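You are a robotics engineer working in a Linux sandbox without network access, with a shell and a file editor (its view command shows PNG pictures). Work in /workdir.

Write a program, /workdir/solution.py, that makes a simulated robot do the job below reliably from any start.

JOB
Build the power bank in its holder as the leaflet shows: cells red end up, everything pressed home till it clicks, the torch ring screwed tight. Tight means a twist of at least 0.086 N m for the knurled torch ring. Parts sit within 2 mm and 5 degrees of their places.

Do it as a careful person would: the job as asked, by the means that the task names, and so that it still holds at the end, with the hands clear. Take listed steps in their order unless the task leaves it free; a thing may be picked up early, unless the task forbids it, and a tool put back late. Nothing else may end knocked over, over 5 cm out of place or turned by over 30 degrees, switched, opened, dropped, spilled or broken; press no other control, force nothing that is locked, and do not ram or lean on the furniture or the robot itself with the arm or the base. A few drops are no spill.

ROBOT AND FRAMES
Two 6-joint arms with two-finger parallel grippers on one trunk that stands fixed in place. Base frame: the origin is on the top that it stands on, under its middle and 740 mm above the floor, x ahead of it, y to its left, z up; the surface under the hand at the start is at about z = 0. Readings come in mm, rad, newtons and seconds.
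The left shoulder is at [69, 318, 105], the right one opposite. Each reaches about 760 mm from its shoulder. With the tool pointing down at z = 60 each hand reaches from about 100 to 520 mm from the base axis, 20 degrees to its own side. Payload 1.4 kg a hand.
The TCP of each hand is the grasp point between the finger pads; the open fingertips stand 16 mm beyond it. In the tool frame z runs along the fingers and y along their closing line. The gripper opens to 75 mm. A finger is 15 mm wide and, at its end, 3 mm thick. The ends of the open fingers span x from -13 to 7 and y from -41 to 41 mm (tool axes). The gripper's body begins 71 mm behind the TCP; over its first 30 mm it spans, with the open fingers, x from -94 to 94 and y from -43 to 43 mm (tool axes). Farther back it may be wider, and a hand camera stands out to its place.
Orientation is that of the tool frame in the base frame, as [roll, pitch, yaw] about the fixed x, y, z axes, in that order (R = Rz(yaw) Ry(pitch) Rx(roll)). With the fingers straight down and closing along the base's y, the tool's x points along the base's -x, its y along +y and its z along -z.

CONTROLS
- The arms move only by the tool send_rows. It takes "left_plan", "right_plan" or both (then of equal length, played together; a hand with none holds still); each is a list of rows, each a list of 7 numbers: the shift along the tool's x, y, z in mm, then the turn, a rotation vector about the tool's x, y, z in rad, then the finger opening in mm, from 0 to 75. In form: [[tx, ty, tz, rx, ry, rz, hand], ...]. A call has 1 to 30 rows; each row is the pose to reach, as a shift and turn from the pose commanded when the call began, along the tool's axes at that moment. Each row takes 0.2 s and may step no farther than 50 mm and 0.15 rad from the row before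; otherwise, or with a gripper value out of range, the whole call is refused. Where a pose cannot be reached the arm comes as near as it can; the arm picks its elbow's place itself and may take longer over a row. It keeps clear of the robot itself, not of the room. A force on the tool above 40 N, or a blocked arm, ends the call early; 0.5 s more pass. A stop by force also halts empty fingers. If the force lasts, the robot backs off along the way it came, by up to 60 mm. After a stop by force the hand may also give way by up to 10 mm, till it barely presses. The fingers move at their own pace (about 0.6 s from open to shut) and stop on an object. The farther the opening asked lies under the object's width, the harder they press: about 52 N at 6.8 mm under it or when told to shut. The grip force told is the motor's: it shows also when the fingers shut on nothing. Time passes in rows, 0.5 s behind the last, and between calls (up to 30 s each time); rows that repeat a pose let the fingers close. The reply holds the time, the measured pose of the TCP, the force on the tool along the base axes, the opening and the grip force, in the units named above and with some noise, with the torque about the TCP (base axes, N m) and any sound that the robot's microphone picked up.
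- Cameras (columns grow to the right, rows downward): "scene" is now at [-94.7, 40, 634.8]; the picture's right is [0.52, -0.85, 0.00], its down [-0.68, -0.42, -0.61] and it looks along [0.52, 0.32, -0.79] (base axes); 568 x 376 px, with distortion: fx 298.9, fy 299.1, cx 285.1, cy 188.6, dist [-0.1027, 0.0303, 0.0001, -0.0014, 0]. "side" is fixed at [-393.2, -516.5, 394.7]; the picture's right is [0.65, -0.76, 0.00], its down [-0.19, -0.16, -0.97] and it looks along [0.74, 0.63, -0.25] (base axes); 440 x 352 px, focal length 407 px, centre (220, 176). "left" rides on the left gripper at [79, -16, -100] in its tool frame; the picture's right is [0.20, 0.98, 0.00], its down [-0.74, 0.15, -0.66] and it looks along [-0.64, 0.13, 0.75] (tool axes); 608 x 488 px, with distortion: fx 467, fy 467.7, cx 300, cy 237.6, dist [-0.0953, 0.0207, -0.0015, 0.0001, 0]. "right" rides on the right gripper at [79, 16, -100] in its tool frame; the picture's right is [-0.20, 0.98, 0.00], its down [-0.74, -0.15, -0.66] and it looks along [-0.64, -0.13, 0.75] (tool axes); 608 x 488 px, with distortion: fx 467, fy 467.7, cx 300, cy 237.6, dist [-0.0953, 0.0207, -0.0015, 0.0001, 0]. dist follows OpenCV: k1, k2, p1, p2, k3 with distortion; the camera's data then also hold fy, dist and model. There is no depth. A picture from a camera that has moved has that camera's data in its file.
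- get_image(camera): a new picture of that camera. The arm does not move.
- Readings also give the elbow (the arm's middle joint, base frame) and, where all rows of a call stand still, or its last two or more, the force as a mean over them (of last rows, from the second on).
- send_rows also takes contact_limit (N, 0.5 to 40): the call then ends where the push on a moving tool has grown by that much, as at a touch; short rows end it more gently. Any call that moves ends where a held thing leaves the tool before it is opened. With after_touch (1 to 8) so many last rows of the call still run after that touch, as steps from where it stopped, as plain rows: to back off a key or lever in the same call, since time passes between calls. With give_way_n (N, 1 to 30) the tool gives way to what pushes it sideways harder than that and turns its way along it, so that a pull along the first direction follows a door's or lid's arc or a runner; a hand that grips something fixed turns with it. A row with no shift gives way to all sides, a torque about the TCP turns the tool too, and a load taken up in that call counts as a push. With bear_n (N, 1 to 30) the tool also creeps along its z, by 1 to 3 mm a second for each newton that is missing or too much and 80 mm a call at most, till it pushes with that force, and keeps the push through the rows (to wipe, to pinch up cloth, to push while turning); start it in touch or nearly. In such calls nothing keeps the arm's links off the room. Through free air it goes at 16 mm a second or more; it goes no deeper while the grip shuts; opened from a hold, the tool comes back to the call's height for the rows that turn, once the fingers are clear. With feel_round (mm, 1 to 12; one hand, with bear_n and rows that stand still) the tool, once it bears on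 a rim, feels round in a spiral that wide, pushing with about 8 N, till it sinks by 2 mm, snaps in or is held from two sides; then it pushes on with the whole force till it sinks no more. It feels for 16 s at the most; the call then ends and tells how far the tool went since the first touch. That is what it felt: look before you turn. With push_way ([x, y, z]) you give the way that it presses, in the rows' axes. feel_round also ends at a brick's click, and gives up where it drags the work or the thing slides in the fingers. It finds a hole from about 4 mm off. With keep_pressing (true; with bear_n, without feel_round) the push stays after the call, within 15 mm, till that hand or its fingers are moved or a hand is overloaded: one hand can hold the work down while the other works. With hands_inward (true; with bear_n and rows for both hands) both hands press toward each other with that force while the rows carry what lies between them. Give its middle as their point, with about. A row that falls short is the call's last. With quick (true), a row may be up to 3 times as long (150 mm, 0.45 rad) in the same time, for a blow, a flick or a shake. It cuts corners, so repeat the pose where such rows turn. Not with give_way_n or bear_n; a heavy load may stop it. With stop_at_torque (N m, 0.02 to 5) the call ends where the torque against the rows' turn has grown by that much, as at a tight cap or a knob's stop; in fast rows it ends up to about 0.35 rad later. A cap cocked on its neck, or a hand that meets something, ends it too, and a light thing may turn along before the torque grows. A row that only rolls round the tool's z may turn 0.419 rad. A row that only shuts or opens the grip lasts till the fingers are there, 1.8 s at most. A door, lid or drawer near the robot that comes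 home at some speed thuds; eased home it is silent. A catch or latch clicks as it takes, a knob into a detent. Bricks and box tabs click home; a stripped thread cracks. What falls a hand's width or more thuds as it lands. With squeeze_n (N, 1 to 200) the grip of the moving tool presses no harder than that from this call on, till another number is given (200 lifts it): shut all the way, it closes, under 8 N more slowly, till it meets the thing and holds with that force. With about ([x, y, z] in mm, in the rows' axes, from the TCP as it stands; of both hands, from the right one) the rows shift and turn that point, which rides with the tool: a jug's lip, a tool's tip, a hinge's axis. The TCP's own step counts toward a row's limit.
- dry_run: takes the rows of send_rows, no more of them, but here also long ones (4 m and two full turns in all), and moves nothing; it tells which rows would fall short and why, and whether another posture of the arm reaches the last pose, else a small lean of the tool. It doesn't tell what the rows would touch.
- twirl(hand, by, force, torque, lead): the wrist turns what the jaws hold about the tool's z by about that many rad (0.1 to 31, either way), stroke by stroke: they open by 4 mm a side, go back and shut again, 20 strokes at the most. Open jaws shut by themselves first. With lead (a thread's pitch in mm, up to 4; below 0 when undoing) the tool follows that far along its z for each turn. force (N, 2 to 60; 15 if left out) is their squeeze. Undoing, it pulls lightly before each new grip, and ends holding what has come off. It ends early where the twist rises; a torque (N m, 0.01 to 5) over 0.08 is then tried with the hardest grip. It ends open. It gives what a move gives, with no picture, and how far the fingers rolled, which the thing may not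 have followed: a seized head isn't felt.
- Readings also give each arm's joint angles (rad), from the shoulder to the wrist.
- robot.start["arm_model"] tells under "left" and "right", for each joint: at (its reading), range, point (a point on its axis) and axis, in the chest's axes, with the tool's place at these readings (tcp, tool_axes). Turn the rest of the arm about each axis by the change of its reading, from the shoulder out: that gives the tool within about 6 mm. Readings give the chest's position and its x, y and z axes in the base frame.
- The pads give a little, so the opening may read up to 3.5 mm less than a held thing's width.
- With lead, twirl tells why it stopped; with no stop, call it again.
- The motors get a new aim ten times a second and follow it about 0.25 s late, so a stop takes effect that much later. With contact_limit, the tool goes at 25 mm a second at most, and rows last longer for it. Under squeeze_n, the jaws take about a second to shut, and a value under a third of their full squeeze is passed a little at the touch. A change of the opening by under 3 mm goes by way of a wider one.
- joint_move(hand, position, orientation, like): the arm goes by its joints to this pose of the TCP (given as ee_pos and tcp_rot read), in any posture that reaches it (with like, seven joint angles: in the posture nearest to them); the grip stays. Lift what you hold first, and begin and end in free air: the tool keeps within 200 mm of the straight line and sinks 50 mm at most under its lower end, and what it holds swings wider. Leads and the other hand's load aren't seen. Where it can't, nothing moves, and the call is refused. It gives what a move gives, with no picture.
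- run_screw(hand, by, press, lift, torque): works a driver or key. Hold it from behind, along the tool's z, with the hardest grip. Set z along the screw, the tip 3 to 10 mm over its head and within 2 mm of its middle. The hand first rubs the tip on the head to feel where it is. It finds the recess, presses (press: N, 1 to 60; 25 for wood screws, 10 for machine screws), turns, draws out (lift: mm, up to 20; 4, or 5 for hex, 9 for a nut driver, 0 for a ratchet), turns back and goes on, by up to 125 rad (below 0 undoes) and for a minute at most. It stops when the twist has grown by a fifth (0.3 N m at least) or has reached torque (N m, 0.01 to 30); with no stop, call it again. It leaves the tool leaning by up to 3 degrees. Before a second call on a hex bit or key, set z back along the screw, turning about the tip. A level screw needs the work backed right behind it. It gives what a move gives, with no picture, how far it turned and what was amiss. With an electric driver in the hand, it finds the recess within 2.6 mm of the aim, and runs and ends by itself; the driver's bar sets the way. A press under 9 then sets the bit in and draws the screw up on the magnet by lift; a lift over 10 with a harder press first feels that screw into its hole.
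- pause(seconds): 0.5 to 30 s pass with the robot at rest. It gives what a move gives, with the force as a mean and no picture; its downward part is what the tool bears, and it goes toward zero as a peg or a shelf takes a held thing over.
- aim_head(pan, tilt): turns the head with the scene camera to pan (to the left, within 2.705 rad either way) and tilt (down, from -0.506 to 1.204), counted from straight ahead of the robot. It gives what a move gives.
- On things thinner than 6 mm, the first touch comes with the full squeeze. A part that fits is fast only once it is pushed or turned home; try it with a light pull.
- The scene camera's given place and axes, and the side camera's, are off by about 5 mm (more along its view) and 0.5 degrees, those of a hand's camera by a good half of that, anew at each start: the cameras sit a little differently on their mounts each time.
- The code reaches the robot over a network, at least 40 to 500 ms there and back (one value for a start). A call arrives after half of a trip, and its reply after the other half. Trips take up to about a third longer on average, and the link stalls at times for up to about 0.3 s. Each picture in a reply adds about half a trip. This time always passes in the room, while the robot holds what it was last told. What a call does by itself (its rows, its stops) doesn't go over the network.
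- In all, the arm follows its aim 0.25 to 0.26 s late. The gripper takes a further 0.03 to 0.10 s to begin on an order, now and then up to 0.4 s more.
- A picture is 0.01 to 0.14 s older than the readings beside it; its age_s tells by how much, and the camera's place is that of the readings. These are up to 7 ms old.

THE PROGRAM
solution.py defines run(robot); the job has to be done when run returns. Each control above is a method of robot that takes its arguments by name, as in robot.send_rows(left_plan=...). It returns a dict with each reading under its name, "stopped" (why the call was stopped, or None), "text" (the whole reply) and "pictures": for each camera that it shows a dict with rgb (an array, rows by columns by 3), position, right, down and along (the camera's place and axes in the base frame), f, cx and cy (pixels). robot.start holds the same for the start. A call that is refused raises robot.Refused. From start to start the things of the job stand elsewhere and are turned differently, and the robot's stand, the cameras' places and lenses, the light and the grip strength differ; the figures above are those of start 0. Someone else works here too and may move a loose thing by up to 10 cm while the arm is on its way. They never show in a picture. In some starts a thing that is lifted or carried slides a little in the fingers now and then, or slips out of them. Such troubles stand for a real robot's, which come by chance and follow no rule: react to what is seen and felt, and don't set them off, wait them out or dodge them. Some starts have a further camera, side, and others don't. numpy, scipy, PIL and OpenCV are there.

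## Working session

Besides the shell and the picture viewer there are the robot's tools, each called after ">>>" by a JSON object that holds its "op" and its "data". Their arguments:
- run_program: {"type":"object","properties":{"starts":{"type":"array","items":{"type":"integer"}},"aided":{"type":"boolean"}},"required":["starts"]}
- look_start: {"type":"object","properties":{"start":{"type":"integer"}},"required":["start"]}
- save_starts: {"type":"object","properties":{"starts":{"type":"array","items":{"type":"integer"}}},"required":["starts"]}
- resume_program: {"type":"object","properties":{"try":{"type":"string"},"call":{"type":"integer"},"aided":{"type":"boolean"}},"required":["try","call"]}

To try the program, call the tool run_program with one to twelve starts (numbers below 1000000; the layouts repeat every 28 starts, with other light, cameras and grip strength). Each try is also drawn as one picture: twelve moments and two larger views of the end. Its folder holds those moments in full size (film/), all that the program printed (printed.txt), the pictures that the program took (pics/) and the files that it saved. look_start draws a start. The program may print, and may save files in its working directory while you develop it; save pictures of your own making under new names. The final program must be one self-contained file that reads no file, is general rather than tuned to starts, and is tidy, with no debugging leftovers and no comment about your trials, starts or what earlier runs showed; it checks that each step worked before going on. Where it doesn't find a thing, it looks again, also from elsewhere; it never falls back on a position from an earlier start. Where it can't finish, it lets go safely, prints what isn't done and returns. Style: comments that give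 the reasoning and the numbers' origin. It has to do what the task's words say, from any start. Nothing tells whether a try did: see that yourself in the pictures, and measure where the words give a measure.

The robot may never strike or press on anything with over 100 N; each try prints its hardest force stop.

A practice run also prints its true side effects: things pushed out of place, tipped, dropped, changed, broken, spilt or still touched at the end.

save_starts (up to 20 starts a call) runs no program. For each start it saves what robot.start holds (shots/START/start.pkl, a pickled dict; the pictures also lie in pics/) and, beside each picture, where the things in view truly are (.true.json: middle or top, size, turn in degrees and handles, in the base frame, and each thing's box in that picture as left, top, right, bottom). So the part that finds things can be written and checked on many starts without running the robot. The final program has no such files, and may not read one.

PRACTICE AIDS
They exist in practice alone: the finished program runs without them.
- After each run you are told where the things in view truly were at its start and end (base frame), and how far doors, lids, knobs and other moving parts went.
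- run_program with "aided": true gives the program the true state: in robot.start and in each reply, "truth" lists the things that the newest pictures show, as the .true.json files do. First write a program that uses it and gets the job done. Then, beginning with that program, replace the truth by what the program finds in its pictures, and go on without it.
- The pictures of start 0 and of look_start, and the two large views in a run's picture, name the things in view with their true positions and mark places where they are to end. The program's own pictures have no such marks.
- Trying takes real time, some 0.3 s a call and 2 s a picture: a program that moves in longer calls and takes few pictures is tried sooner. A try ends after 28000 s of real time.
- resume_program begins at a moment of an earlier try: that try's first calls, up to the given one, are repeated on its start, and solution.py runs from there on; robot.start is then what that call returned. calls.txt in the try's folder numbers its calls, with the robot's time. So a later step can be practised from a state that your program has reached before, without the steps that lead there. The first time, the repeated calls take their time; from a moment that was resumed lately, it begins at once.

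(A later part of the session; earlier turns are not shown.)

View /workdir/v/a.png

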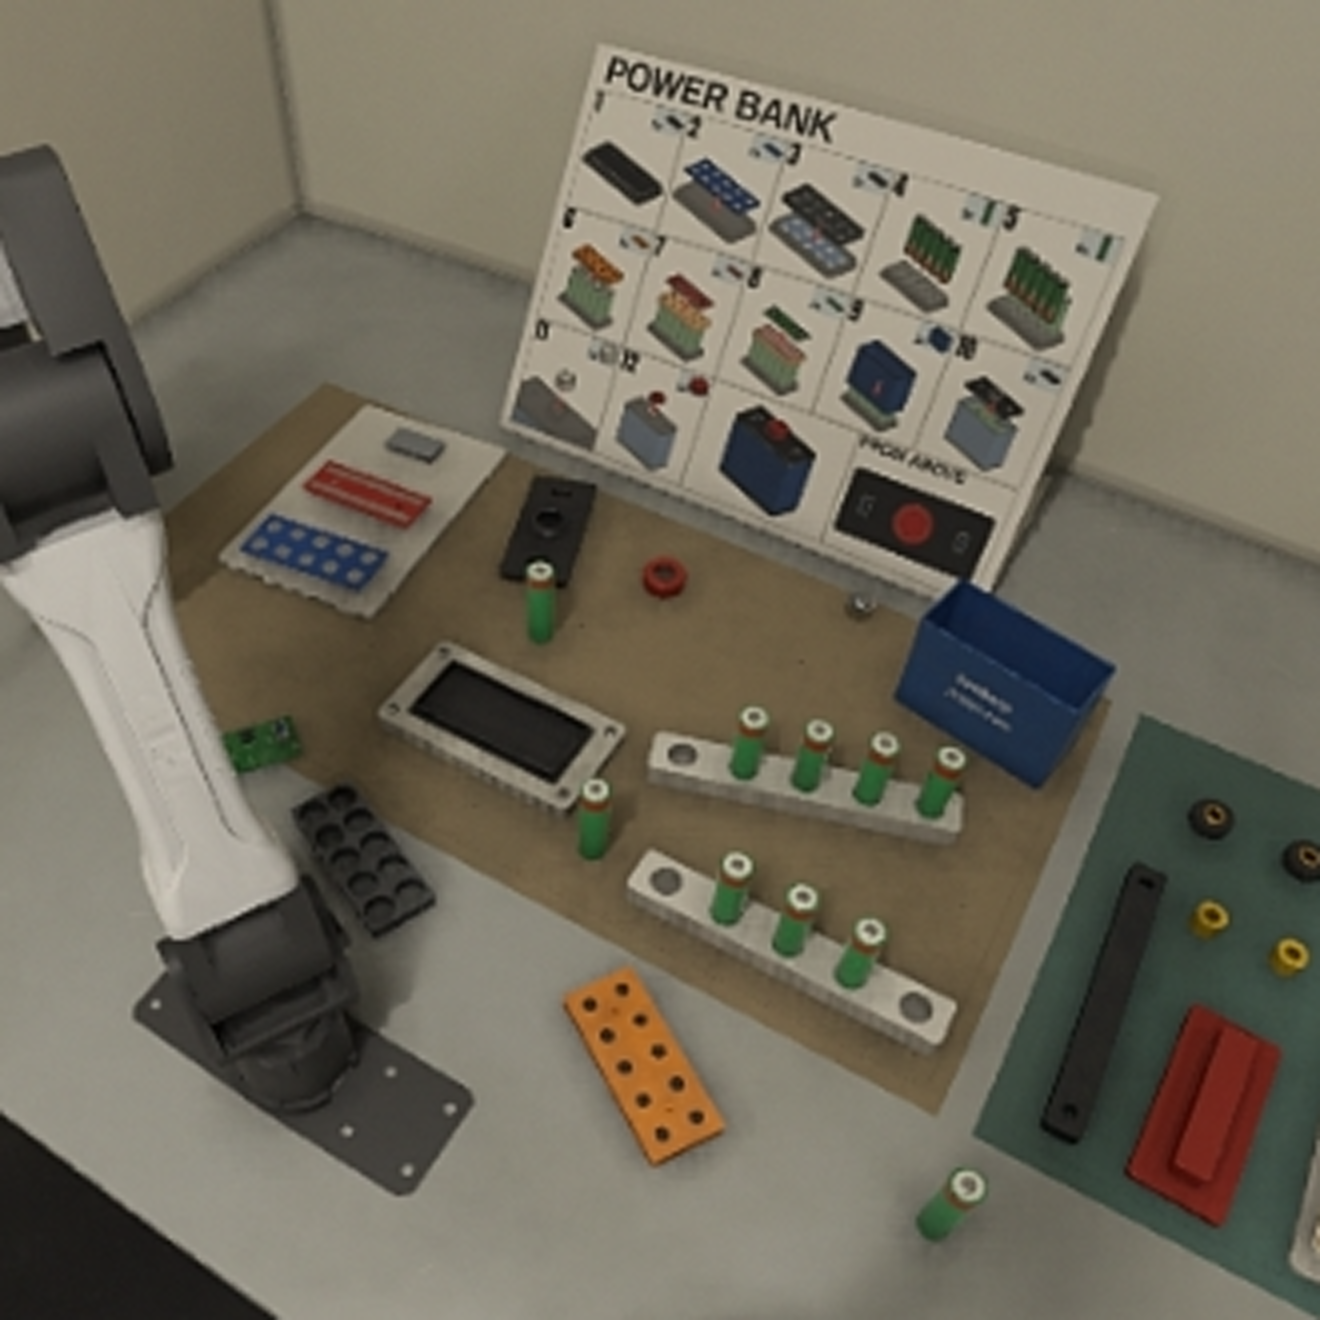

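```bash
cd /workdir; tail -n +129 dump.txt | cut -c1-230; python3 -c "
import pickle,cv2,numpy as np
for k in range(0,28,6):
    ims=[]
    for i in range(k,k+6):
        s=pickle.load(open(f'shots/{i%28}/start.pkl','rb'))
        im=cv2.resize(s['pictures']['scene']['rgb'][:,:,::-1],None,fx=1.6,fy=1.6,interpolation=cv2.INTER_CUBIC)
        cv2.putText(im,str(i),(10,30),0,1,(0,255,255),2)
        ims.append(im)
    cv2.imwrite(f'v/l{k}.png',np.vstack([np.hstack(ims[j:j+2]) for j in (0,2,4)]))
"
```

```text
== 16 [397.5, 295.0, 115.4] [-3.131, -0.01, -3.136] [398.4, -294.7, 120.7] [3.13, -0.023, 3.138] [0.581, 0.97] [-98.6  40.3 631. ] (376, 568, 3) 280.4 (488, 608, 3) 467.0 True [0.0, -0.1, 105.1]
    blue contact plate (270.0, 548.0, 13.0) [107.0, 44.0, 2.0] -73.0 0 [12.0, 14.0] {}
    grey cell spacer (112.0, 477.0, 5.0) [107.0, 44.0, 10.0] 76.0 0 [0.0, 10.0] {}
    orange cell spacer (337.0, 195.0, 8.0) [107.0, 44.0, 15.0] -97.0 0 [0.0, 15.0] {}
    power bank board (451.0, 661.0, 8.0) [98.0, 36.0, 14.0] -43.0 4 [-1.0, 16.0] {}
    red contact plate (341.0, 567.0, 13.0) [100.0, 38.0, 2.0] -77.0 0 [12.0, 14.0] {}
    torch reflector (171.0, -20.0, 5.0) [20.0, 20.0, 10.0] -139.0 0 [0.0, 10.0] {}
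    cells 10 [(-12, 219, 33, 0), (28, 120, 33, 0), (73, 81, 33, 0), (171, 207, 37, 0), (172, 167, 37, 0), (246, 27, 37, 0), (250, 67, 37, 0), (255, 107, 37, 0), (434, 346, 33, 0), (471, 78, 33, 0)]
== 17 [190.1, 629.6, 112.0] [3.129, 0.003, -3.135] [398.6, -295.0, 120.2] [3.131, -0.019, 3.142] [0.618, 0.983] [-100.8   42.1  630. ] (376, 568, 3) 299.5 (488, 608, 3) 467.0 True [-0.0, 0.1, 104.9]
    blue contact plate (350.0, 647.0, 13.0) [107.0, 44.0, 2.0] -84.0 0 [12.0, 14.0] {}
    grey cell spacer (114.0, 490.0, 5.0) [107.0, 44.0, 10.0] 30.0 0 [0.0, 10.0] {}
    orange cell spacer (398.0, 222.0, 8.0) [107.0, 44.0, 15.0] -74.0 0 [0.0, 15.0] {}
    power bank board (199.0, 683.0, 7.0) [98.0, 36.0, 14.0] -86.0 0 [0.0, 15.0] {}
    red contact plate (423.0, 652.0, 13.0) [100.0, 38.0, 2.0] -88.0 0 [12.0, 14.0] {}
    torch reflector (157.0, 379.0, 5.0) [20.0, 20.0, 10.0] 61.0 0 [0.0, 10.0] {}
    cells 10 [(91, 122, 33, 0), (203, 152, 37, 0), (219, 188, 37, 0), (235, 225, 37, 0), (277, 344, 33, 0), (316, 98, 37, 0), (318, 137, 37, 0), (320, 177, 37, 0), (408, 385, 33, 0), (480, 379, 33, 0)]
== 18 [399.0, 294.5, 120.4] [-3.131, -0.002, -3.14] [398.1, -294.9, 120.6] [3.132, -0.025, 3.14] [-0.169, 0.887] [-82.7 -13.2 637.2] (376, 568, 3) 241.6 (488, 608, 3) 467.0 True [0.0, -0.1, 105.0]
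    blue contact plate (307.0, 226.0, 13.0) [107.0, 44.0, 2.0] -122.0 0 [12.0, 14.0] {}
    grey cell spacer (208.0, -37.0, 5.0) [107.0, 44.0, 10.0] -16.0 0 [0.0, 10.0] {}
    orange cell spacer (133.0, -184.0, 8.0) [107.0, 44.0, 15.0] 79.0 0 [0.0, 15.0] {}
    power bank board (430.0, 143.0, 16.0) [98.0, 36.0, 14.0] -122.0 0 [9.0, 23.0] {}
    red contact plate (369.0, 185.0, 13.0) [100.0, 38.0, 2.0] -126.0 0 [12.0, 14.0] {}
    torch reflector (163.0, -415.0, 5.0) [20.0, 20.0, 10.0] -138.0 0 [0.0, 10.0] {}
    cells 10 [(212, -359, 33, 0), (276, -321, 37, 0), (277, -281, 37, 0), (277, -241, 37, 0), (278, -201, 37, 0), (344, -323, 37, 0), (359, -286, 37, 0), (374, -248, 37, 0), (389, -211, 37, 0), (545, -155, 33, 0)]
== 19 [397.0, 294.8, 115.7] [-3.133, -0.012, -3.14] [398.1, -294.5, 120.9] [3.127, -0.021, -3.14] [0.442, 1.025] [-96.8  29.9 627. ] (376, 568, 3) 317.6 (488, 608, 3) 467.0 True [0.1, 0.1, 105.1]
    blue contact plate (361.0, 530.0, 13.0) [107.0, 44.0, 2.0] -88.0 0 [12.0, 14.0] {}
    grey cell spacer (103.0, 483.0, 5.0) [107.0, 44.0, 10.0] -25.0 0 [0.0, 10.0] {}
    orange cell spacer (138.0, 76.0, 8.0) [107.0, 44.0, 15.0] 75.0 0 [0.0, 15.0] {}
    power bank board (260.0, 602.0, 7.0) [98.0, 36.0, 14.0] 14.0 0 [0.0, 15.0] {}
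    red contact plate (435.0, 530.0, 13.0) [100.0, 38.0, 2.0] -92.0 0 [12.0, 14.0] {}
    torch reflector (207.0, 309.0, 5.0) [20.0, 20.0, 10.0] -50.0 0 [0.0, 10.0] {}
    cells 10 [(242, 165, 37, 0), (250, 125, 37, 0), (259, 86, 37, 0), (267, 47, 37, 0), (330, 35, 37, 0), (330, 75, 37, 0), (330, 115, 37, 0), (391, 5, 33, 0), (393, 260, 33, 0), (412, 94, 33, 0)]
== 20 [398.5, 294.0, 114.3] [-3.128, -0.007, -3.138] [397.9, -294.5, 121.1] [3.131, -0.021, 3.14] [-0.052, 0.96] [-86.   -3.9 631.6] (376, 568, 3) 269.8 (488, 608, 3) 467.0 True [0.1, 0.1, 105.0]
    blue contact plate (347.0, 116.0, 13.0) [107.0, 44.0, 2.0] -74.0 0 [12.0, 14.0] {}
    grey cell spacer (179.0, 179.0, 5.0) [107.0, 44.0, 10.0] 123.0 0 [0.0, 10.0] {}
    orange cell spacer (177.0, 29.0, 8.0) [107.0, 44.0, 15.0] 126.0 0 [0.0, 15.0] {}
    power bank board (512.0, 117.0, 10.0) [98.0, 36.0, 14.0] -165.0 4 [0.0, 21.0] {}
    red contact plate (419.0, 135.0, 13.0) [100.0, 38.0, 2.0] -78.0 0 [12.0, 14.0] {}
    torch reflector (442.0, -296.0, 5.0) [20.0, 20.0, 10.0] 102.0 0 [0.0, 10.0] {}
    cells 10 [(189, -318, 37, 0), (210, -284, 37, 0), (231, -250, 37, 0), (252, -216, 37, 0), (311, -421, 33, 0), (356, -390, 37, 0), (360, -350, 37, 0), (365, -310, 37, 0), (374, -231, 37, 0), (516, -148, 33, 0)]
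== 21 [398.9, 294.0, 116.2] [-3.13, -0.005, -3.14] [397.6, -294.9, 121.1] [3.13, -0.026, 3.139] [0.363, 0.899] [-87.3  27.6 636.4] (376, 568, 3) 266.9 (488, 608, 3) 467.0 True [0.0, -0.0, 104.9]
    blue contact plate (319.0, 662.0, 13.0) [107.0, 44.0, 2.0] -71.0 0 [12.0, 14.0] {}
    blue metal sleeve (508.0, 114.0, 40.0) [116.0, 53.0, 80.0] 3.0 0 [0.0, 80.0] {}
    grey cell spacer (201.0, 466.0, 5.0) [107.0, 44.0, 10.0] 100.0 0 [0.0, 10.0] {}
    orange cell spacer (393.0, 309.0, 8.0) [107.0, 44.0, 15.0] -74.0 0 [0.0, 15.0] {}
    power bank board (536.0, 517.0, 7.0) [98.0, 36.0, 14.0] 91.0 0 [0.0, 15.0] {}
    red contact plate (390.0, 683.0, 13.0) [100.0, 38.0, 2.0] -75.0 0 [12.0, 14.0] {}
    cells 10 [(197, 213, 37, 0), (217, 248, 37, 0), (237, 282, 37, 0), (257, 317, 37, 0), (317, 182, 37, 0), (317, 222, 37, 0), (334, 72, 33, 0), (408, 413, 33, 0), (461, 176, 33, 0), (510, 171, 33, 0)]
== 22 [189.2, 631.0, 112.3] [3.126, -0.004, -3.135] [399.2, -294.4, 120.9] [3.129, -0.018, -3.138] [0.52, 0.934] [-94.3  37.7 633.7] (376, 568, 3) 313.8 (488, 608, 3) 467.0 True [0.0, 0.2, 105.2]
    blue contact plate (365.0, 592.0, 13.0) [107.0, 44.0, 2.0] -88.0 0 [12.0, 14.0] {}
    grey cell spacer (217.0, 493.0, 5.0) [107.0, 44.0, 10.0] 43.0 0 [0.0, 10.0] {}
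    orange cell spacer (438.0, 252.0, 8.0) [107.0, 44.0, 15.0] 98.0 0 [0.0, 15.0] {}
    power bank board (121.0, 641.0, 7.0) [98.0, 36.0, 14.0] 35.0 0 [0.0, 15.0] {}
    red contact plate (439.0, 592.0, 13.0) [100.0, 38.0, 2.0] -92.0 0 [12.0, 14.0] {}
    torch reflector (158.0, 234.0, 5.0) [20.0, 20.0, 10.0] 6.0 0 [0.0, 10.0] {}
    cells 10 [(246, 185, 37, 0), (249, 225, 37, 0), (252, 265, 37, 0), (265, 351, 33, 0), (271, 85, 33, 0), (309, 138, 37, 0), (312, 178, 37, 0), (315, 218, 37, 0), (366, 311, 33, 0), (534, 400, 33, 0)]
== 23 [396.5, 297.4, 123.4] [-3.141, -0.011, -3.135] [399.3, -295.2, 120.7] [3.133, -0.017, 3.14] [0.192, 0.922] [-85.   14.6 634.6] (376, 568, 3) 238.6 (488, 608, 3) 467.0 True [0.1, 0.0, 105.1]
    blue contact plate (318.0, 231.0, 13.0) [107.0, 44.0, 2.0] -85.0 0 [12.0, 14.0] {}
    grey cell spacer (212.0, 244.0, 5.0) [107.0, 44.0, 10.0] -61.0 0 [0.0, 10.0] {}
    orange cell spacer (222.0, 114.0, 8.0) [107.0, 44.0, 15.0] 104.0 0 [0.0, 15.0] {}
    power bank board (474.0, 294.0, 12.0) [98.0, 36.0, 14.0] -34.0 11 [1.0, 23.0] {}
    red contact plate (392.0, 234.0, 13.0) [100.0, 38.0, 2.0] -89.0 0 [12.0, 14.0] {}
    torch reflector (582.0, -287.0, 5.0) [20.0, 20.0, 10.0] -154.0 0 [0.0, 10.0] {}
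    cells 10 [(129, -95, 37, 0), (150, -61, 37, 0), (171, -27, 37, 0), (192, 7, 37, 0), (251, -206, 33, 0), (347, -187, 37, 0), (347, -147, 37, 0), (426, -273, 33, 0), (472, -5, 33, 0), (500, -160, 33, 0)]
== 24 [191.0, 631.2, 112.3] [3.124, 0.009, -3.133] [398.6, -295.1, 121.2] [3.133, -0.017, 3.133] [0.613, 0.986] [-100.8   41.6  629.7] (376, 568, 3) 268.1 (488, 608, 3) 467.0 True [0.2, 0.0, 105.2]
    blue contact plate (370.0, 596.0, 13.0) [107.0, 44.0, 2.0] -90.0 0 [12.0, 14.0] {}
    grey cell spacer (154.0, 518.0, 5.0) [107.0, 44.0, 10.0] 5.0 0 [0.0, 10.0] {}
    orange cell spacer (415.0, 310.0, 8.0) [107.0, 44.0, 15.0] -78.0 0 [0.0, 15.0] {}
    power bank board (190.0, 532.0, 15.0) [98.0, 36.0, 14.0] -45.0 5 [3.0, 26.0] {}
    red contact plate (444.0, 594.0, 13.0) [100.0, 38.0, 2.0] -94.0 0 [12.0, 14.0] {}
    torch reflector (167.0, 348.0, 5.0) [20.0, 20.0, 10.0] -124.0 0 [0.0, 10.0] {}
    cells 10 [(126, 207, 33, 0), (244, 415, 37, 0), (246, 375, 37, 0), (249, 335, 37, 0), (251, 295, 37, 0), (324, 203, 37, 0), (326, 163, 37, 0), (328, 123, 37, 0), (449, 442, 33, 0), (537, 240, 33, 0)]
== 25 [399.1, 295.1, 115.1] [-3.133, -0.003, -3.14] [398.3, -294.5, 120.8] [3.131, -0.023, 3.14] [0.557, 0.848] [-91.7  42.6 640.3] (376, 568, 3) 280.8 (488, 608, 3) 467.0 True [0.2, -0.1, 105.1]
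    blue contact plate (365.0, 686.0, 13.0) [107.0, 44.0, 2.0] -98.0 0 [12.0, 14.0] {}
    grey cell spacer (207.0, 594.0, 5.0) [107.0, 44.0, 10.0] -169.0 0 [0.0, 10.0] {}
    orange cell spacer (493.0, 220.0, 8.0) [107.0, 44.0, 15.0] 180.0 0 [0.0, 15.0] {}
    power bank board (414.0, 420.0, 7.0) [98.0, 36.0, 14.0] -87.0 0 [0.0, 15.0] {}
    red contact plate (437.0, 673.0, 13.0) [100.0, 38.0, 2.0] -102.0 0 [12.0, 14.0] {}
    torch reflector (489.0, 325.0, 5.0) [20.0, 20.0, 10.0] -125.0 0 [0.0, 10.0] {}
    cells 10 [(172, 62, 33, 0), (184, 175, 37, 0), (195, 213, 37, 0), (206, 252, 37, 0), (329, 93, 37, 0), (340, 131, 37, 0), (351, 170, 37, 0), (362, 208, 37, 0), (386, 326, 33, 0), (476, 505, 33, 0)]
== 26 [397.5, 294.9, 115.2] [-3.133, -0.009, -3.138] [398.9, -295.7, 120.2] [3.133, -0.017, 3.138] [0.613, 0.838] [-93.6  46.7 641.2] (376, 568, 3) 297.9 (488, 608, 3) 467.0 True [-0.0, 0.1, 105.0]
    blue contact plate (313.0, 668.0, 13.0) [107.0, 44.0, 2.0] -58.0 0 [12.0, 14.0] {}
    grey cell spacer (106.0, 644.0, 5.0) [107.0, 44.0, 10.0] -1.0 0 [0.0, 10.0] {}
    orange cell spacer (406.0, 242.0, 8.0) [107.0, 44.0, 15.0] 156.0 0 [0.0, 15.0] {}
    power bank board (471.0, 738.0, 13.0) [98.0, 36.0, 14.0] -80.0 15 [1.0, 26.0] {}
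    red contact plate (377.0, 705.0, 13.0) [100.0, 38.0, 2.0] -62.0 0 [12.0, 14.0] {}
    torch reflector (589.0, 233.0, 5.0) [20.0, 20.0, 10.0] -20.0 0 [0.0, 10.0] {}
    cells 10 [(134, 208, 33, 0), (198, 375, 37, 0), (199, 335, 37, 0), (200, 295, 37, 0), (201, 255, 37, 0), (271, 189, 37, 0), (278, 229, 37, 0), (285, 268, 37, 0), (288, 132, 33, 0), (417, 356, 33, 0)]
== 27 [398.7, 294.6, 116.8] [-3.129, -0.003, -3.136] [396.8, -294.6, 122.7] [3.129, -0.026, 3.138] [-0.482, 1.094] [-102.3  -30.1  622.4] (376, 568, 3) 245.1 (488, 608, 3) 467.0 True [0.0, -0.0, 105.0]
    blue contact plate (384.0, 51.0, 13.0) [107.0, 44.0, 2.0] -87.0 0 [12.0, 14.0] {}
    grey cell spacer (169.0, -123.0, 5.0) [107.0, 44.0, 10.0] 35.0 0 [0.0, 10.0] {}
    orange cell spacer (431.0, -383.0, 8.0) [107.0, 44.0, 15.0] -96.0 0 [0.0, 15.0] {}
    power bank board (193.0, 91.0, 7.0) [98.0, 36.0, 14.0] 162.0 0 [0.0, 15.0] {}
    red contact plate (458.0, 53.0, 13.0) [100.0, 38.0, 2.0] -91.0 0 [12.0, 14.0] {}
    torch reflector (119.0, -386.0, 5.0) [20.0, 20.0, 10.0] 69.0 0 [0.0, 10.0] {}
    cells 10 [(168, -468, 33, 0), (242, -342, 37, 0), (243, -302, 37, 0), (243, -262, 37, 0), (244, -222, 37, 0), (325, -297, 37, 0), (329, -337, 37, 0), (333, -377, 37, 0), (336, -417, 37, 0), (339, -210, 33, 0)]
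```

View /workdir/v/l0.png

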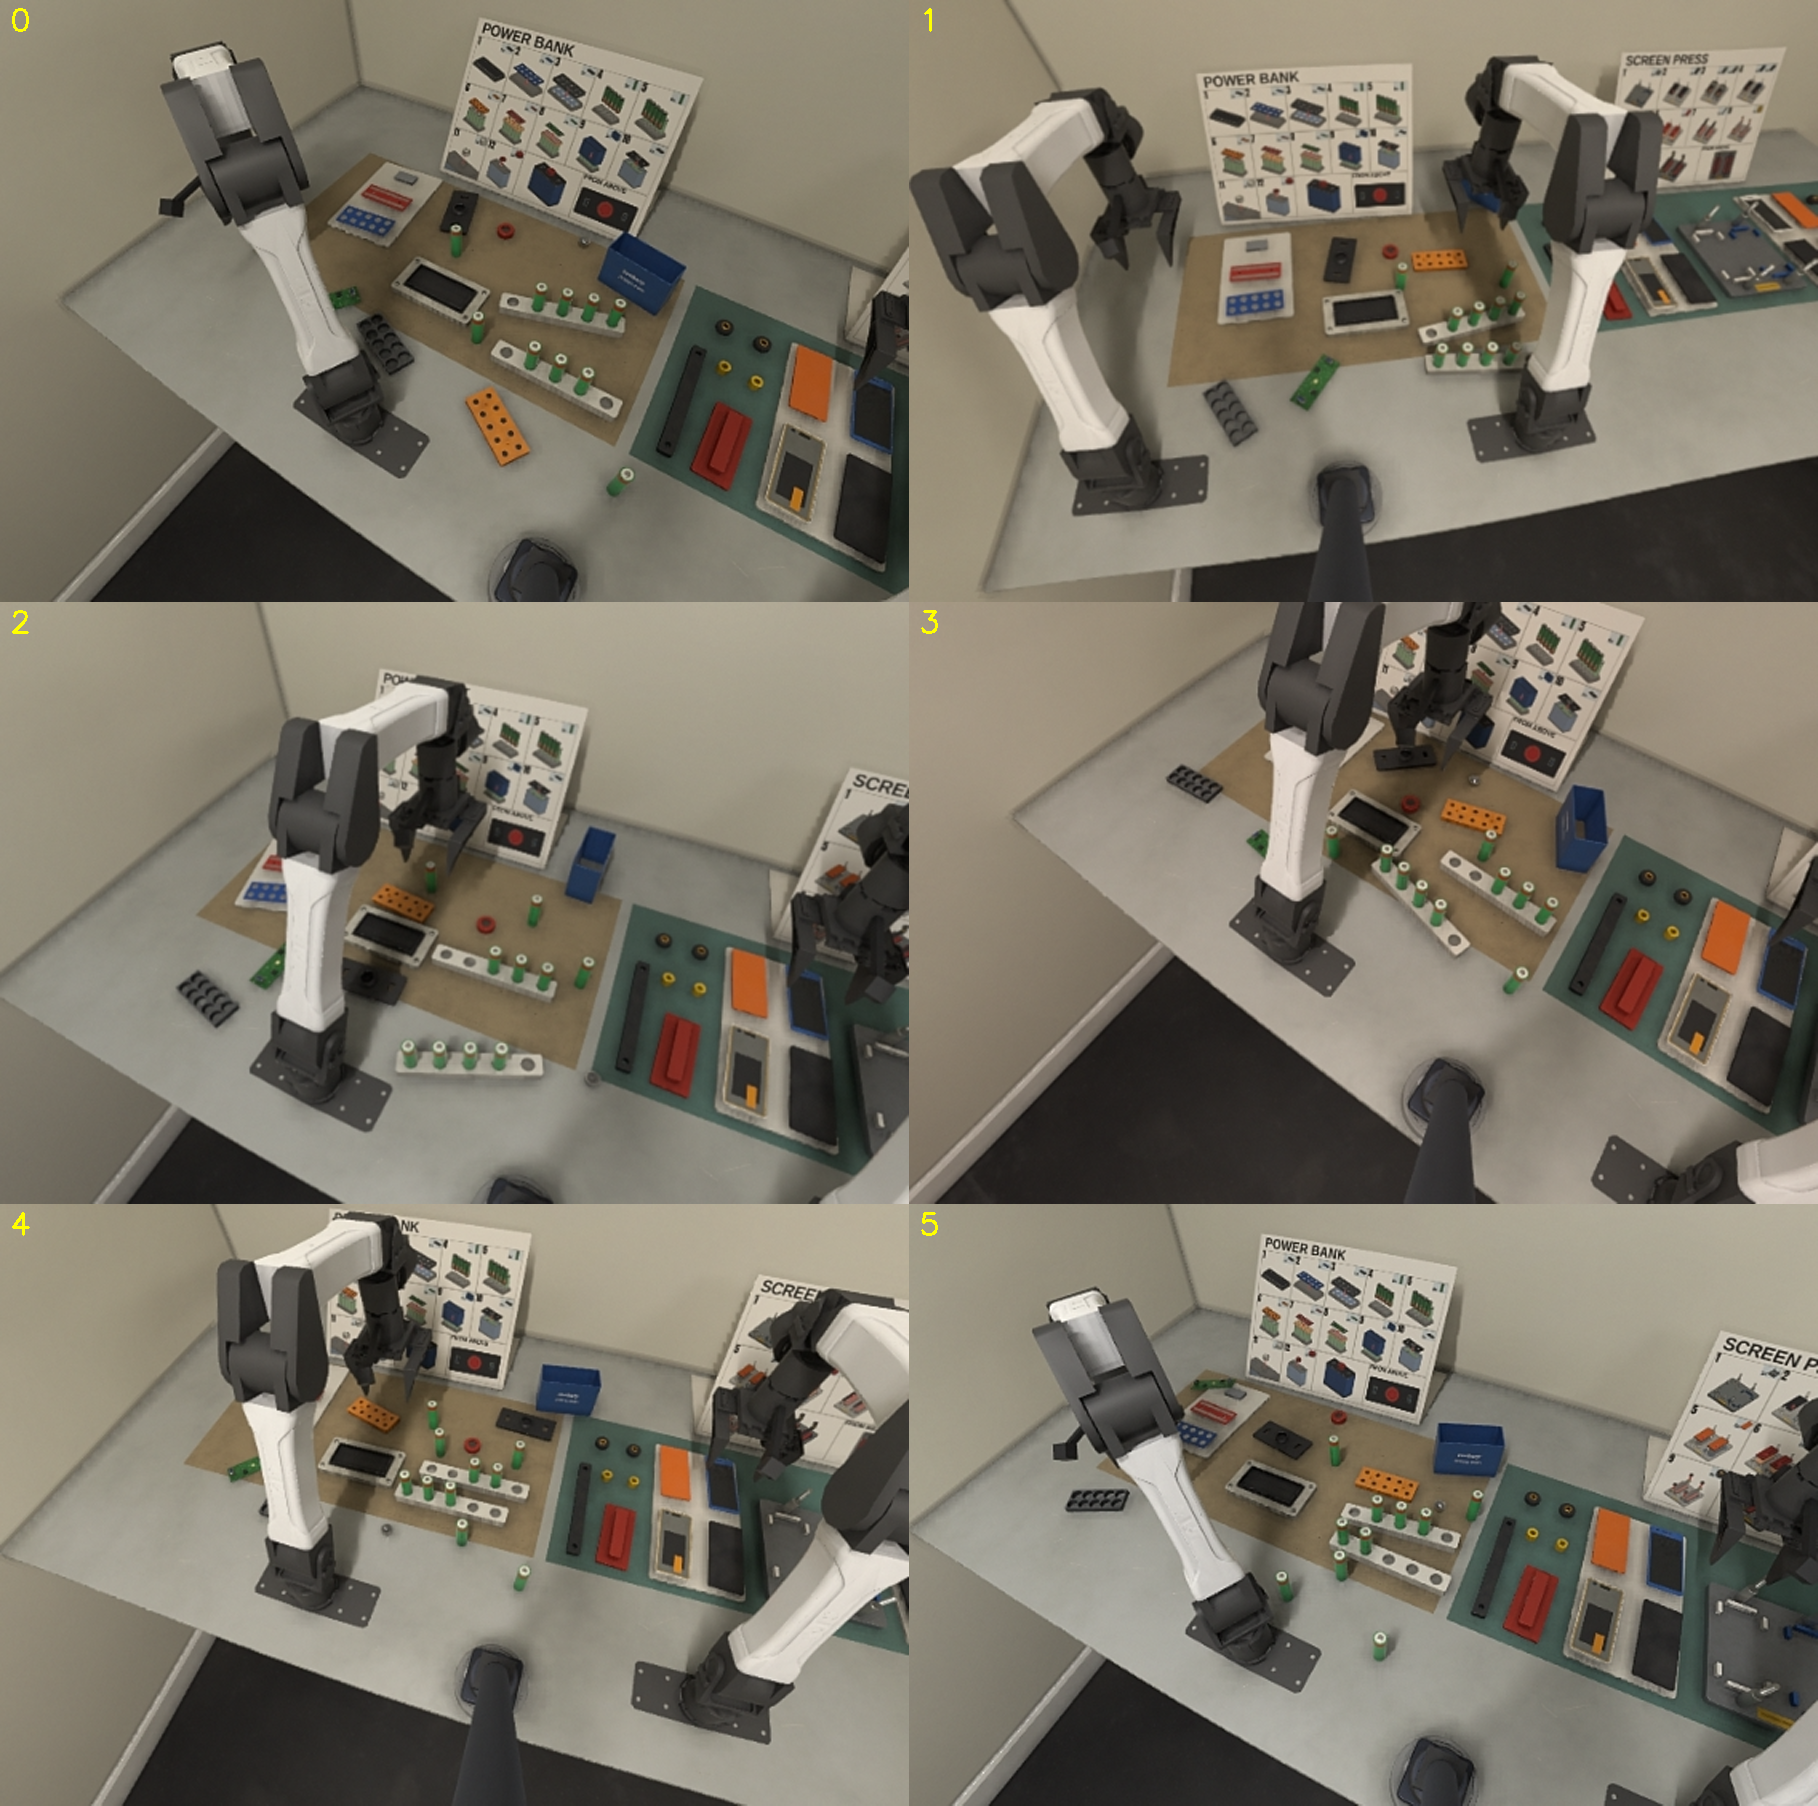

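View /workdir/v/l6.png

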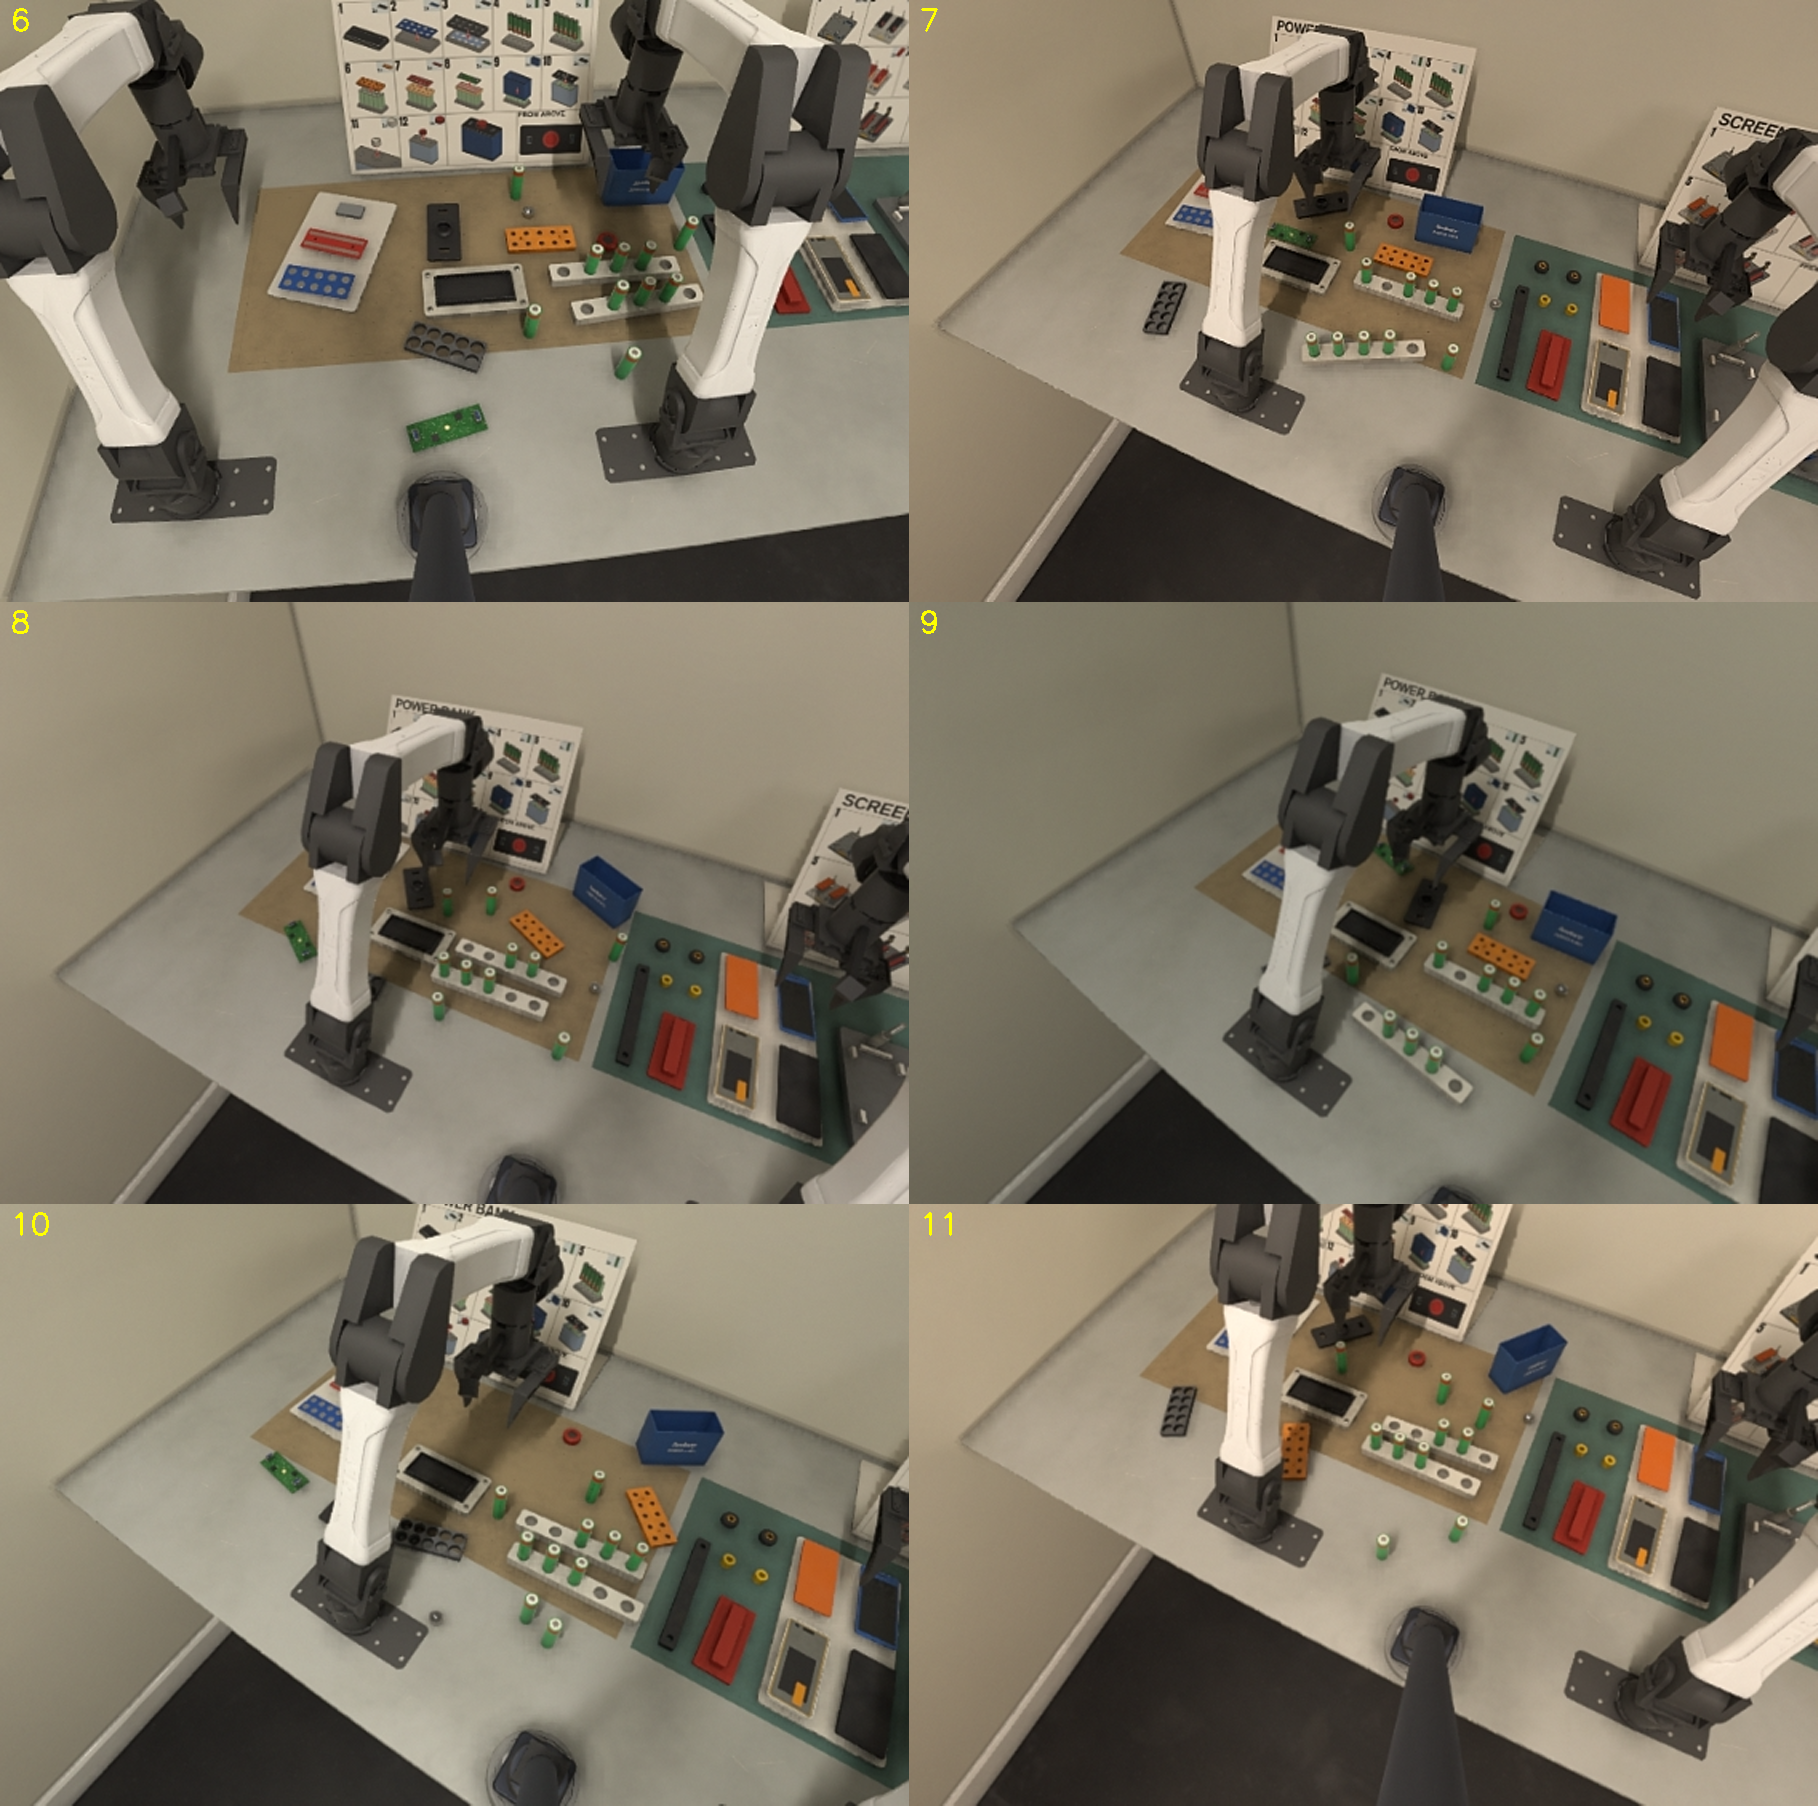

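```bash
cd /workdir; cat > solution.py <<'E'
import numpy as np, pickle, time, os
from scipy.spatial.transform import Rotation as Rot
LOG=[]
def pose(r,h):
    T=np.eye(4); T[:3,:3]=Rot.from_euler('xyz',r[h+'_tcp_rot']).as_matrix(); T[:3,3]=r[h+'_ee_pos']; return T
def down(x,y,z,yaw=0,pitch=0):
    T=np.eye(4); T[:3,:3]=Rot.from_euler('z',yaw,degrees=True).as_matrix()@Rot.from_euler('y',-pitch,degrees=True).as_matrix()@np.diag([-1,1,-1.]); T[:3,3]=x,y,z; return T
def run(robot):
    print([a for a in dir(robot) if not a.startswith('_')])
    cmd={h:pose(robot.start,h) for h in('left','right')}
    def call(n,**k):
        t=time.time(); r=getattr(robot,n)(**k); LOG.append((n,k,r))
        print('>>',n,'real',round(time.time()-t,2),'pics',list(r.get('pictures',{})))
        return r
    def go(h,T,g=75,step=30):
        D=np.linalg.inv(cmd[h])@T; rv=Rot.from_matrix(D[:3,:3]).as_rotvec()
        n=int(max(np.linalg.norm(D[:3,3])/step,np.linalg.norm(rv)/0.12))+1
        rows=[[*map(float,D[:3,3]*i/n),*map(float,rv*i/n),g] for i in range(1,n+1)]
        r=call('send_rows',**{h+'_plan':rows}); cmd[h]=T
        E=np.linalg.inv(T)@pose(r,h)
        print('err',np.round(pose(r,h)[:3,3]-T[:3,3],1),np.round(Rot.from_matrix(E[:3,:3]).as_rotvec(degrees=True),1),r['clock'],r['stopped'])
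        return r
    r=go('left',down(190,630,220)); print(r['text']); print(r.keys())
    r=call('get_image',camera='scene'); print(r['text']); print(r.keys()); print(r['truth'])
    go('left',down(330,450,220))
    r=go('left',down(480,330,200,0,25)); call('get_image',camera='left')
    r=go('left',down(480,230,200,0,25)); call('get_image',camera='left')
    r=go('left',down(480,230,150,0,15)); call('get_image',camera='left')
    r=go('left',down(480,330,150,0,15)); call('get_image',camera='left')
    r=go('left',down(290,340,130,0,-20)); r=call('get_image',camera='left'); print(r['truth'])
    r=go('left',down(290,340,60,0,0)); r=call('get_image',camera='left'); print(r['truth'])
    r=call('dry_run',left_plan=[[0,0,-100,0,0,0,75],[0,0,-300,0,0,0,75],[-300,0,0,0,0,0,75]]); print(r)
    r=call('pause',seconds=1); print(r['text'])
    pickle.dump(LOG,open('log.pkl','wb'))
E
```

```text
(no output)
```

>>> {"op": "run_program", "data": {"starts": [0], "aided": true}}

```text
start 0: the program ran to its end; ended at 17 s after 17 calls; force stops 0; side effects: pb foot is still touched; picture: runs/003_start0/film.png
truly, at the start (base frame, mm): blue contact plate middle [378.0, 539.0, 13.0], turned -83.0 degrees; red contact plate middle [451.0, 546.0, 13.0], turned -87.0 degrees; torch reflector middle [549.0, 168.0, 5.0], turned 77.0 degrees; grey cell spacer middle [184.0, 348.0, 5.0], turned -113.0 degrees; lithium cell middle [266.0, 230.0, 33.0], turned 7.0 degrees; lithium cell middle [261.0, 136.0, 37.0], turned -43.0 degrees; lithium cell middle [261.0, 96.0, 37.0], turned 4.0 degrees; lithium cell middle [261.0, 56.0, 37.0], turned 51.0 degrees; lithium cell middle [160.0, -40.0, 33.0], turned -10.0 degrees; lithium cell middle [404.0, 355.0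, 33.0], turned 62.0 degrees; lithium cell middle [362.0, 174.0, 37.0], turned 68.0 degrees; lithium cell middle [373.0, 136.0, 37.0], turned 115.0 degrees; lithium cell middle [385.0, 97.0, 37.0], turned 162.0 degrees; lithium cell middle [396.0, 59.0, 37.0], turned -151.0 degrees; orange cell spacer middle [156.0, 134.0, 8.0], turned 58.0 degrees; power bank board middle [198.0, 473.0, 7.0], turned 143.0 degrees
truly, at the end (base frame, mm): blue contact plate middle [378.0, 539.0, 13.0], turned -83.0 degrees; red contact plate middle [451.0, 546.0, 13.0], turned -87.0 degrees; torch reflector middle [549.0, 168.0, 5.0], turned 77.0 degrees; grey cell spacer middle [184.0, 348.0, 5.0], turned -113.0 degrees; lithium cell middle [266.0, 230.0, 33.0], turned 7.0 degrees; lithium cell middle [261.0, 136.0, 37.0], turned -43.0 degrees; lithium cell middle [261.0, 96.0, 37.0], turned 4.0 degrees; lithium cell middle [261.0, 56.0, 37.0], turned 51.0 degrees; lithium cell middle [160.0, -40.0, 33.0], turned -10.0 degrees; lithium cell middle [404.0, 355.0, 33.0], turned 62.0 degrees; lithium cell middle [362.0, 174.0, 37.0], turned 68.0 degrees; lithium cell middle [373.0, 136.0, 37.0], turned 115.0 degrees; lithium cell middle [385.0, 97.0, 37.0], turned 162.0 degrees; lithium cell middle [396.0, 59.0, 37.0], turned -151.0 degrees; orange cell spacer middle [156.0, 134.0, 8.0], turned 58.0 degrees; power bank board middle [198.0, 473.0, 7.0], turned 143.0 degrees
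ell', 'centre': [266.0, 230.0, 33.0], 'size': [18.0, 18.0, 65.0], 'yaw': 7.0, 'tilt': 0, 'foot_top_z': [0.0, 65.0]}, {'name': 'lithium cell', 'centre': [261.0, 136.0, 37.0], 'size': [18.0, 18.0, 65.0], 'yaw': -43.0, 'tilt': 0, 'foot_top_z': [4.0, 69.0]}, {'name': 'lithium cell', 'centre': [261.0, 96.0, 37.0], 'size': [18.0, 18.0, 65.0], 'yaw': 4.0, 'tilt': 0, 'foot_top_z': [4.0, 69.0]}, {'name': 'lithium cell', 'centre': [261.0, 56.0, 37.0], 'size': [18.0, 18.0, 65.0], 'yaw': 51.0, 'tilt': 0, 'foot_top_z': [4.0, 69.0]}, {'name': 'lithium cell', 'centre': [160.0, -40.0, 33.0], 'size': [18.0, 18.0, 65.0], 'yaw': -10.0, 'tilt': 0, 'foot_top_z': [0.0, 65.0]}, {'name': 'lithium cell', 'centre': [404.0, 355.0, 33.0], 'size': [18.0, 18.0, 65.0], 'yaw': 62.0, 'tilt': 0, 'foot_top_z': [0.0, 65.0]}, {'name': 'lithium cell', 'centre': [362.0, 174.0, 37.0], 'size': [18.0, 18.0, 65.0], 'yaw': 68.0, 'tilt': 0, 'foot_top_z': [4.0, 69.0]}, {'name': 'lithium cell', 'centre': [373.0, 136.0, 37.0], 'size': [18.0, 18.0, 65.0], 'yaw': 115.0, 'tilt': 0, 'foot_top_z': [4.0, 69.0]}, {'name': 'lithium cell', 'centre': [385.0, 97.0, 37.0], 'size': [18.0, 18.0, 65.0], 'yaw': 162.0, 'tilt': 0, 'foot_top_z': [4.0, 69.0]}, {'name': 'lithium cell', 'centre': [396.0, 59.0, 37.0], 'size': [18.0, 18.0, 65.0], 'yaw': -151.0, 'tilt': 0, 'foot_top_z': [4.0, 69.0]}, {'name': 'orange cell spacer', 'centre': [156.0, 134.0, 8.0], 'size': [107.0, 44.0, 15.0], 'yaw': 58.0, 'tilt': 0, 'foot_top_z': [0.0, 15.0]}, {'name': 'power bank board', 'centre': [198.0, 473.0, 7.0], 'size': [98.0, 36.0, 14.0], 'yaw': 143.0, 'tilt': 0, 'foot_top_z': [0.0, 15.0]}], 'pictures': {}}
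>> pause real 1.09 pics []
clock: 17.2
left_ee_pos: [286.4, 338.6, 31.7]
left_tcp_rot: [-3.131, -0.002, 3.138]
left_ft_force: [0.4, 1.1, 27.2]
left_mean force: [0.24, 1.26, 28.01]
left_wrist_torque: [-0.91, 0.02, 0.01]
left_grip_width: 74.6
left_finger_force: 0.1
left_joint angles: [-0.147, 0.079, 0.0, 2.124, 0.942, 1.562, -0.152]
left_elbow: [97.7, 303.8, 370.6]
right_ee_pos: [398.8, -294.4, 120.8]
right_tcp_rot: [3.129, -0.019, 3.136]
right_ft_force: [-0.7, -0.7, -0.2]
right_mean force: [-0.06, 0.23, -0.16]
right_wrist_torque: [0.01, -0.01, 0.03]
right_grip_width: 75.1
right_finger_force: 0.1
right_joint angles: [0.009, 0.454, 0.0, 1.286, 1.421, 1.559, 0.014]
right_elbow: [197.6, -301.8, 344.2]
chest position: [0.2, 0.0, 104.9]
chest axes: [[1.0, 0.0, 0.0003], [0.0, 1.0, 0.0003], [-0.0003, -0.0003, 1.0]]
head pan, tilt: [0.55, 0.918]
```

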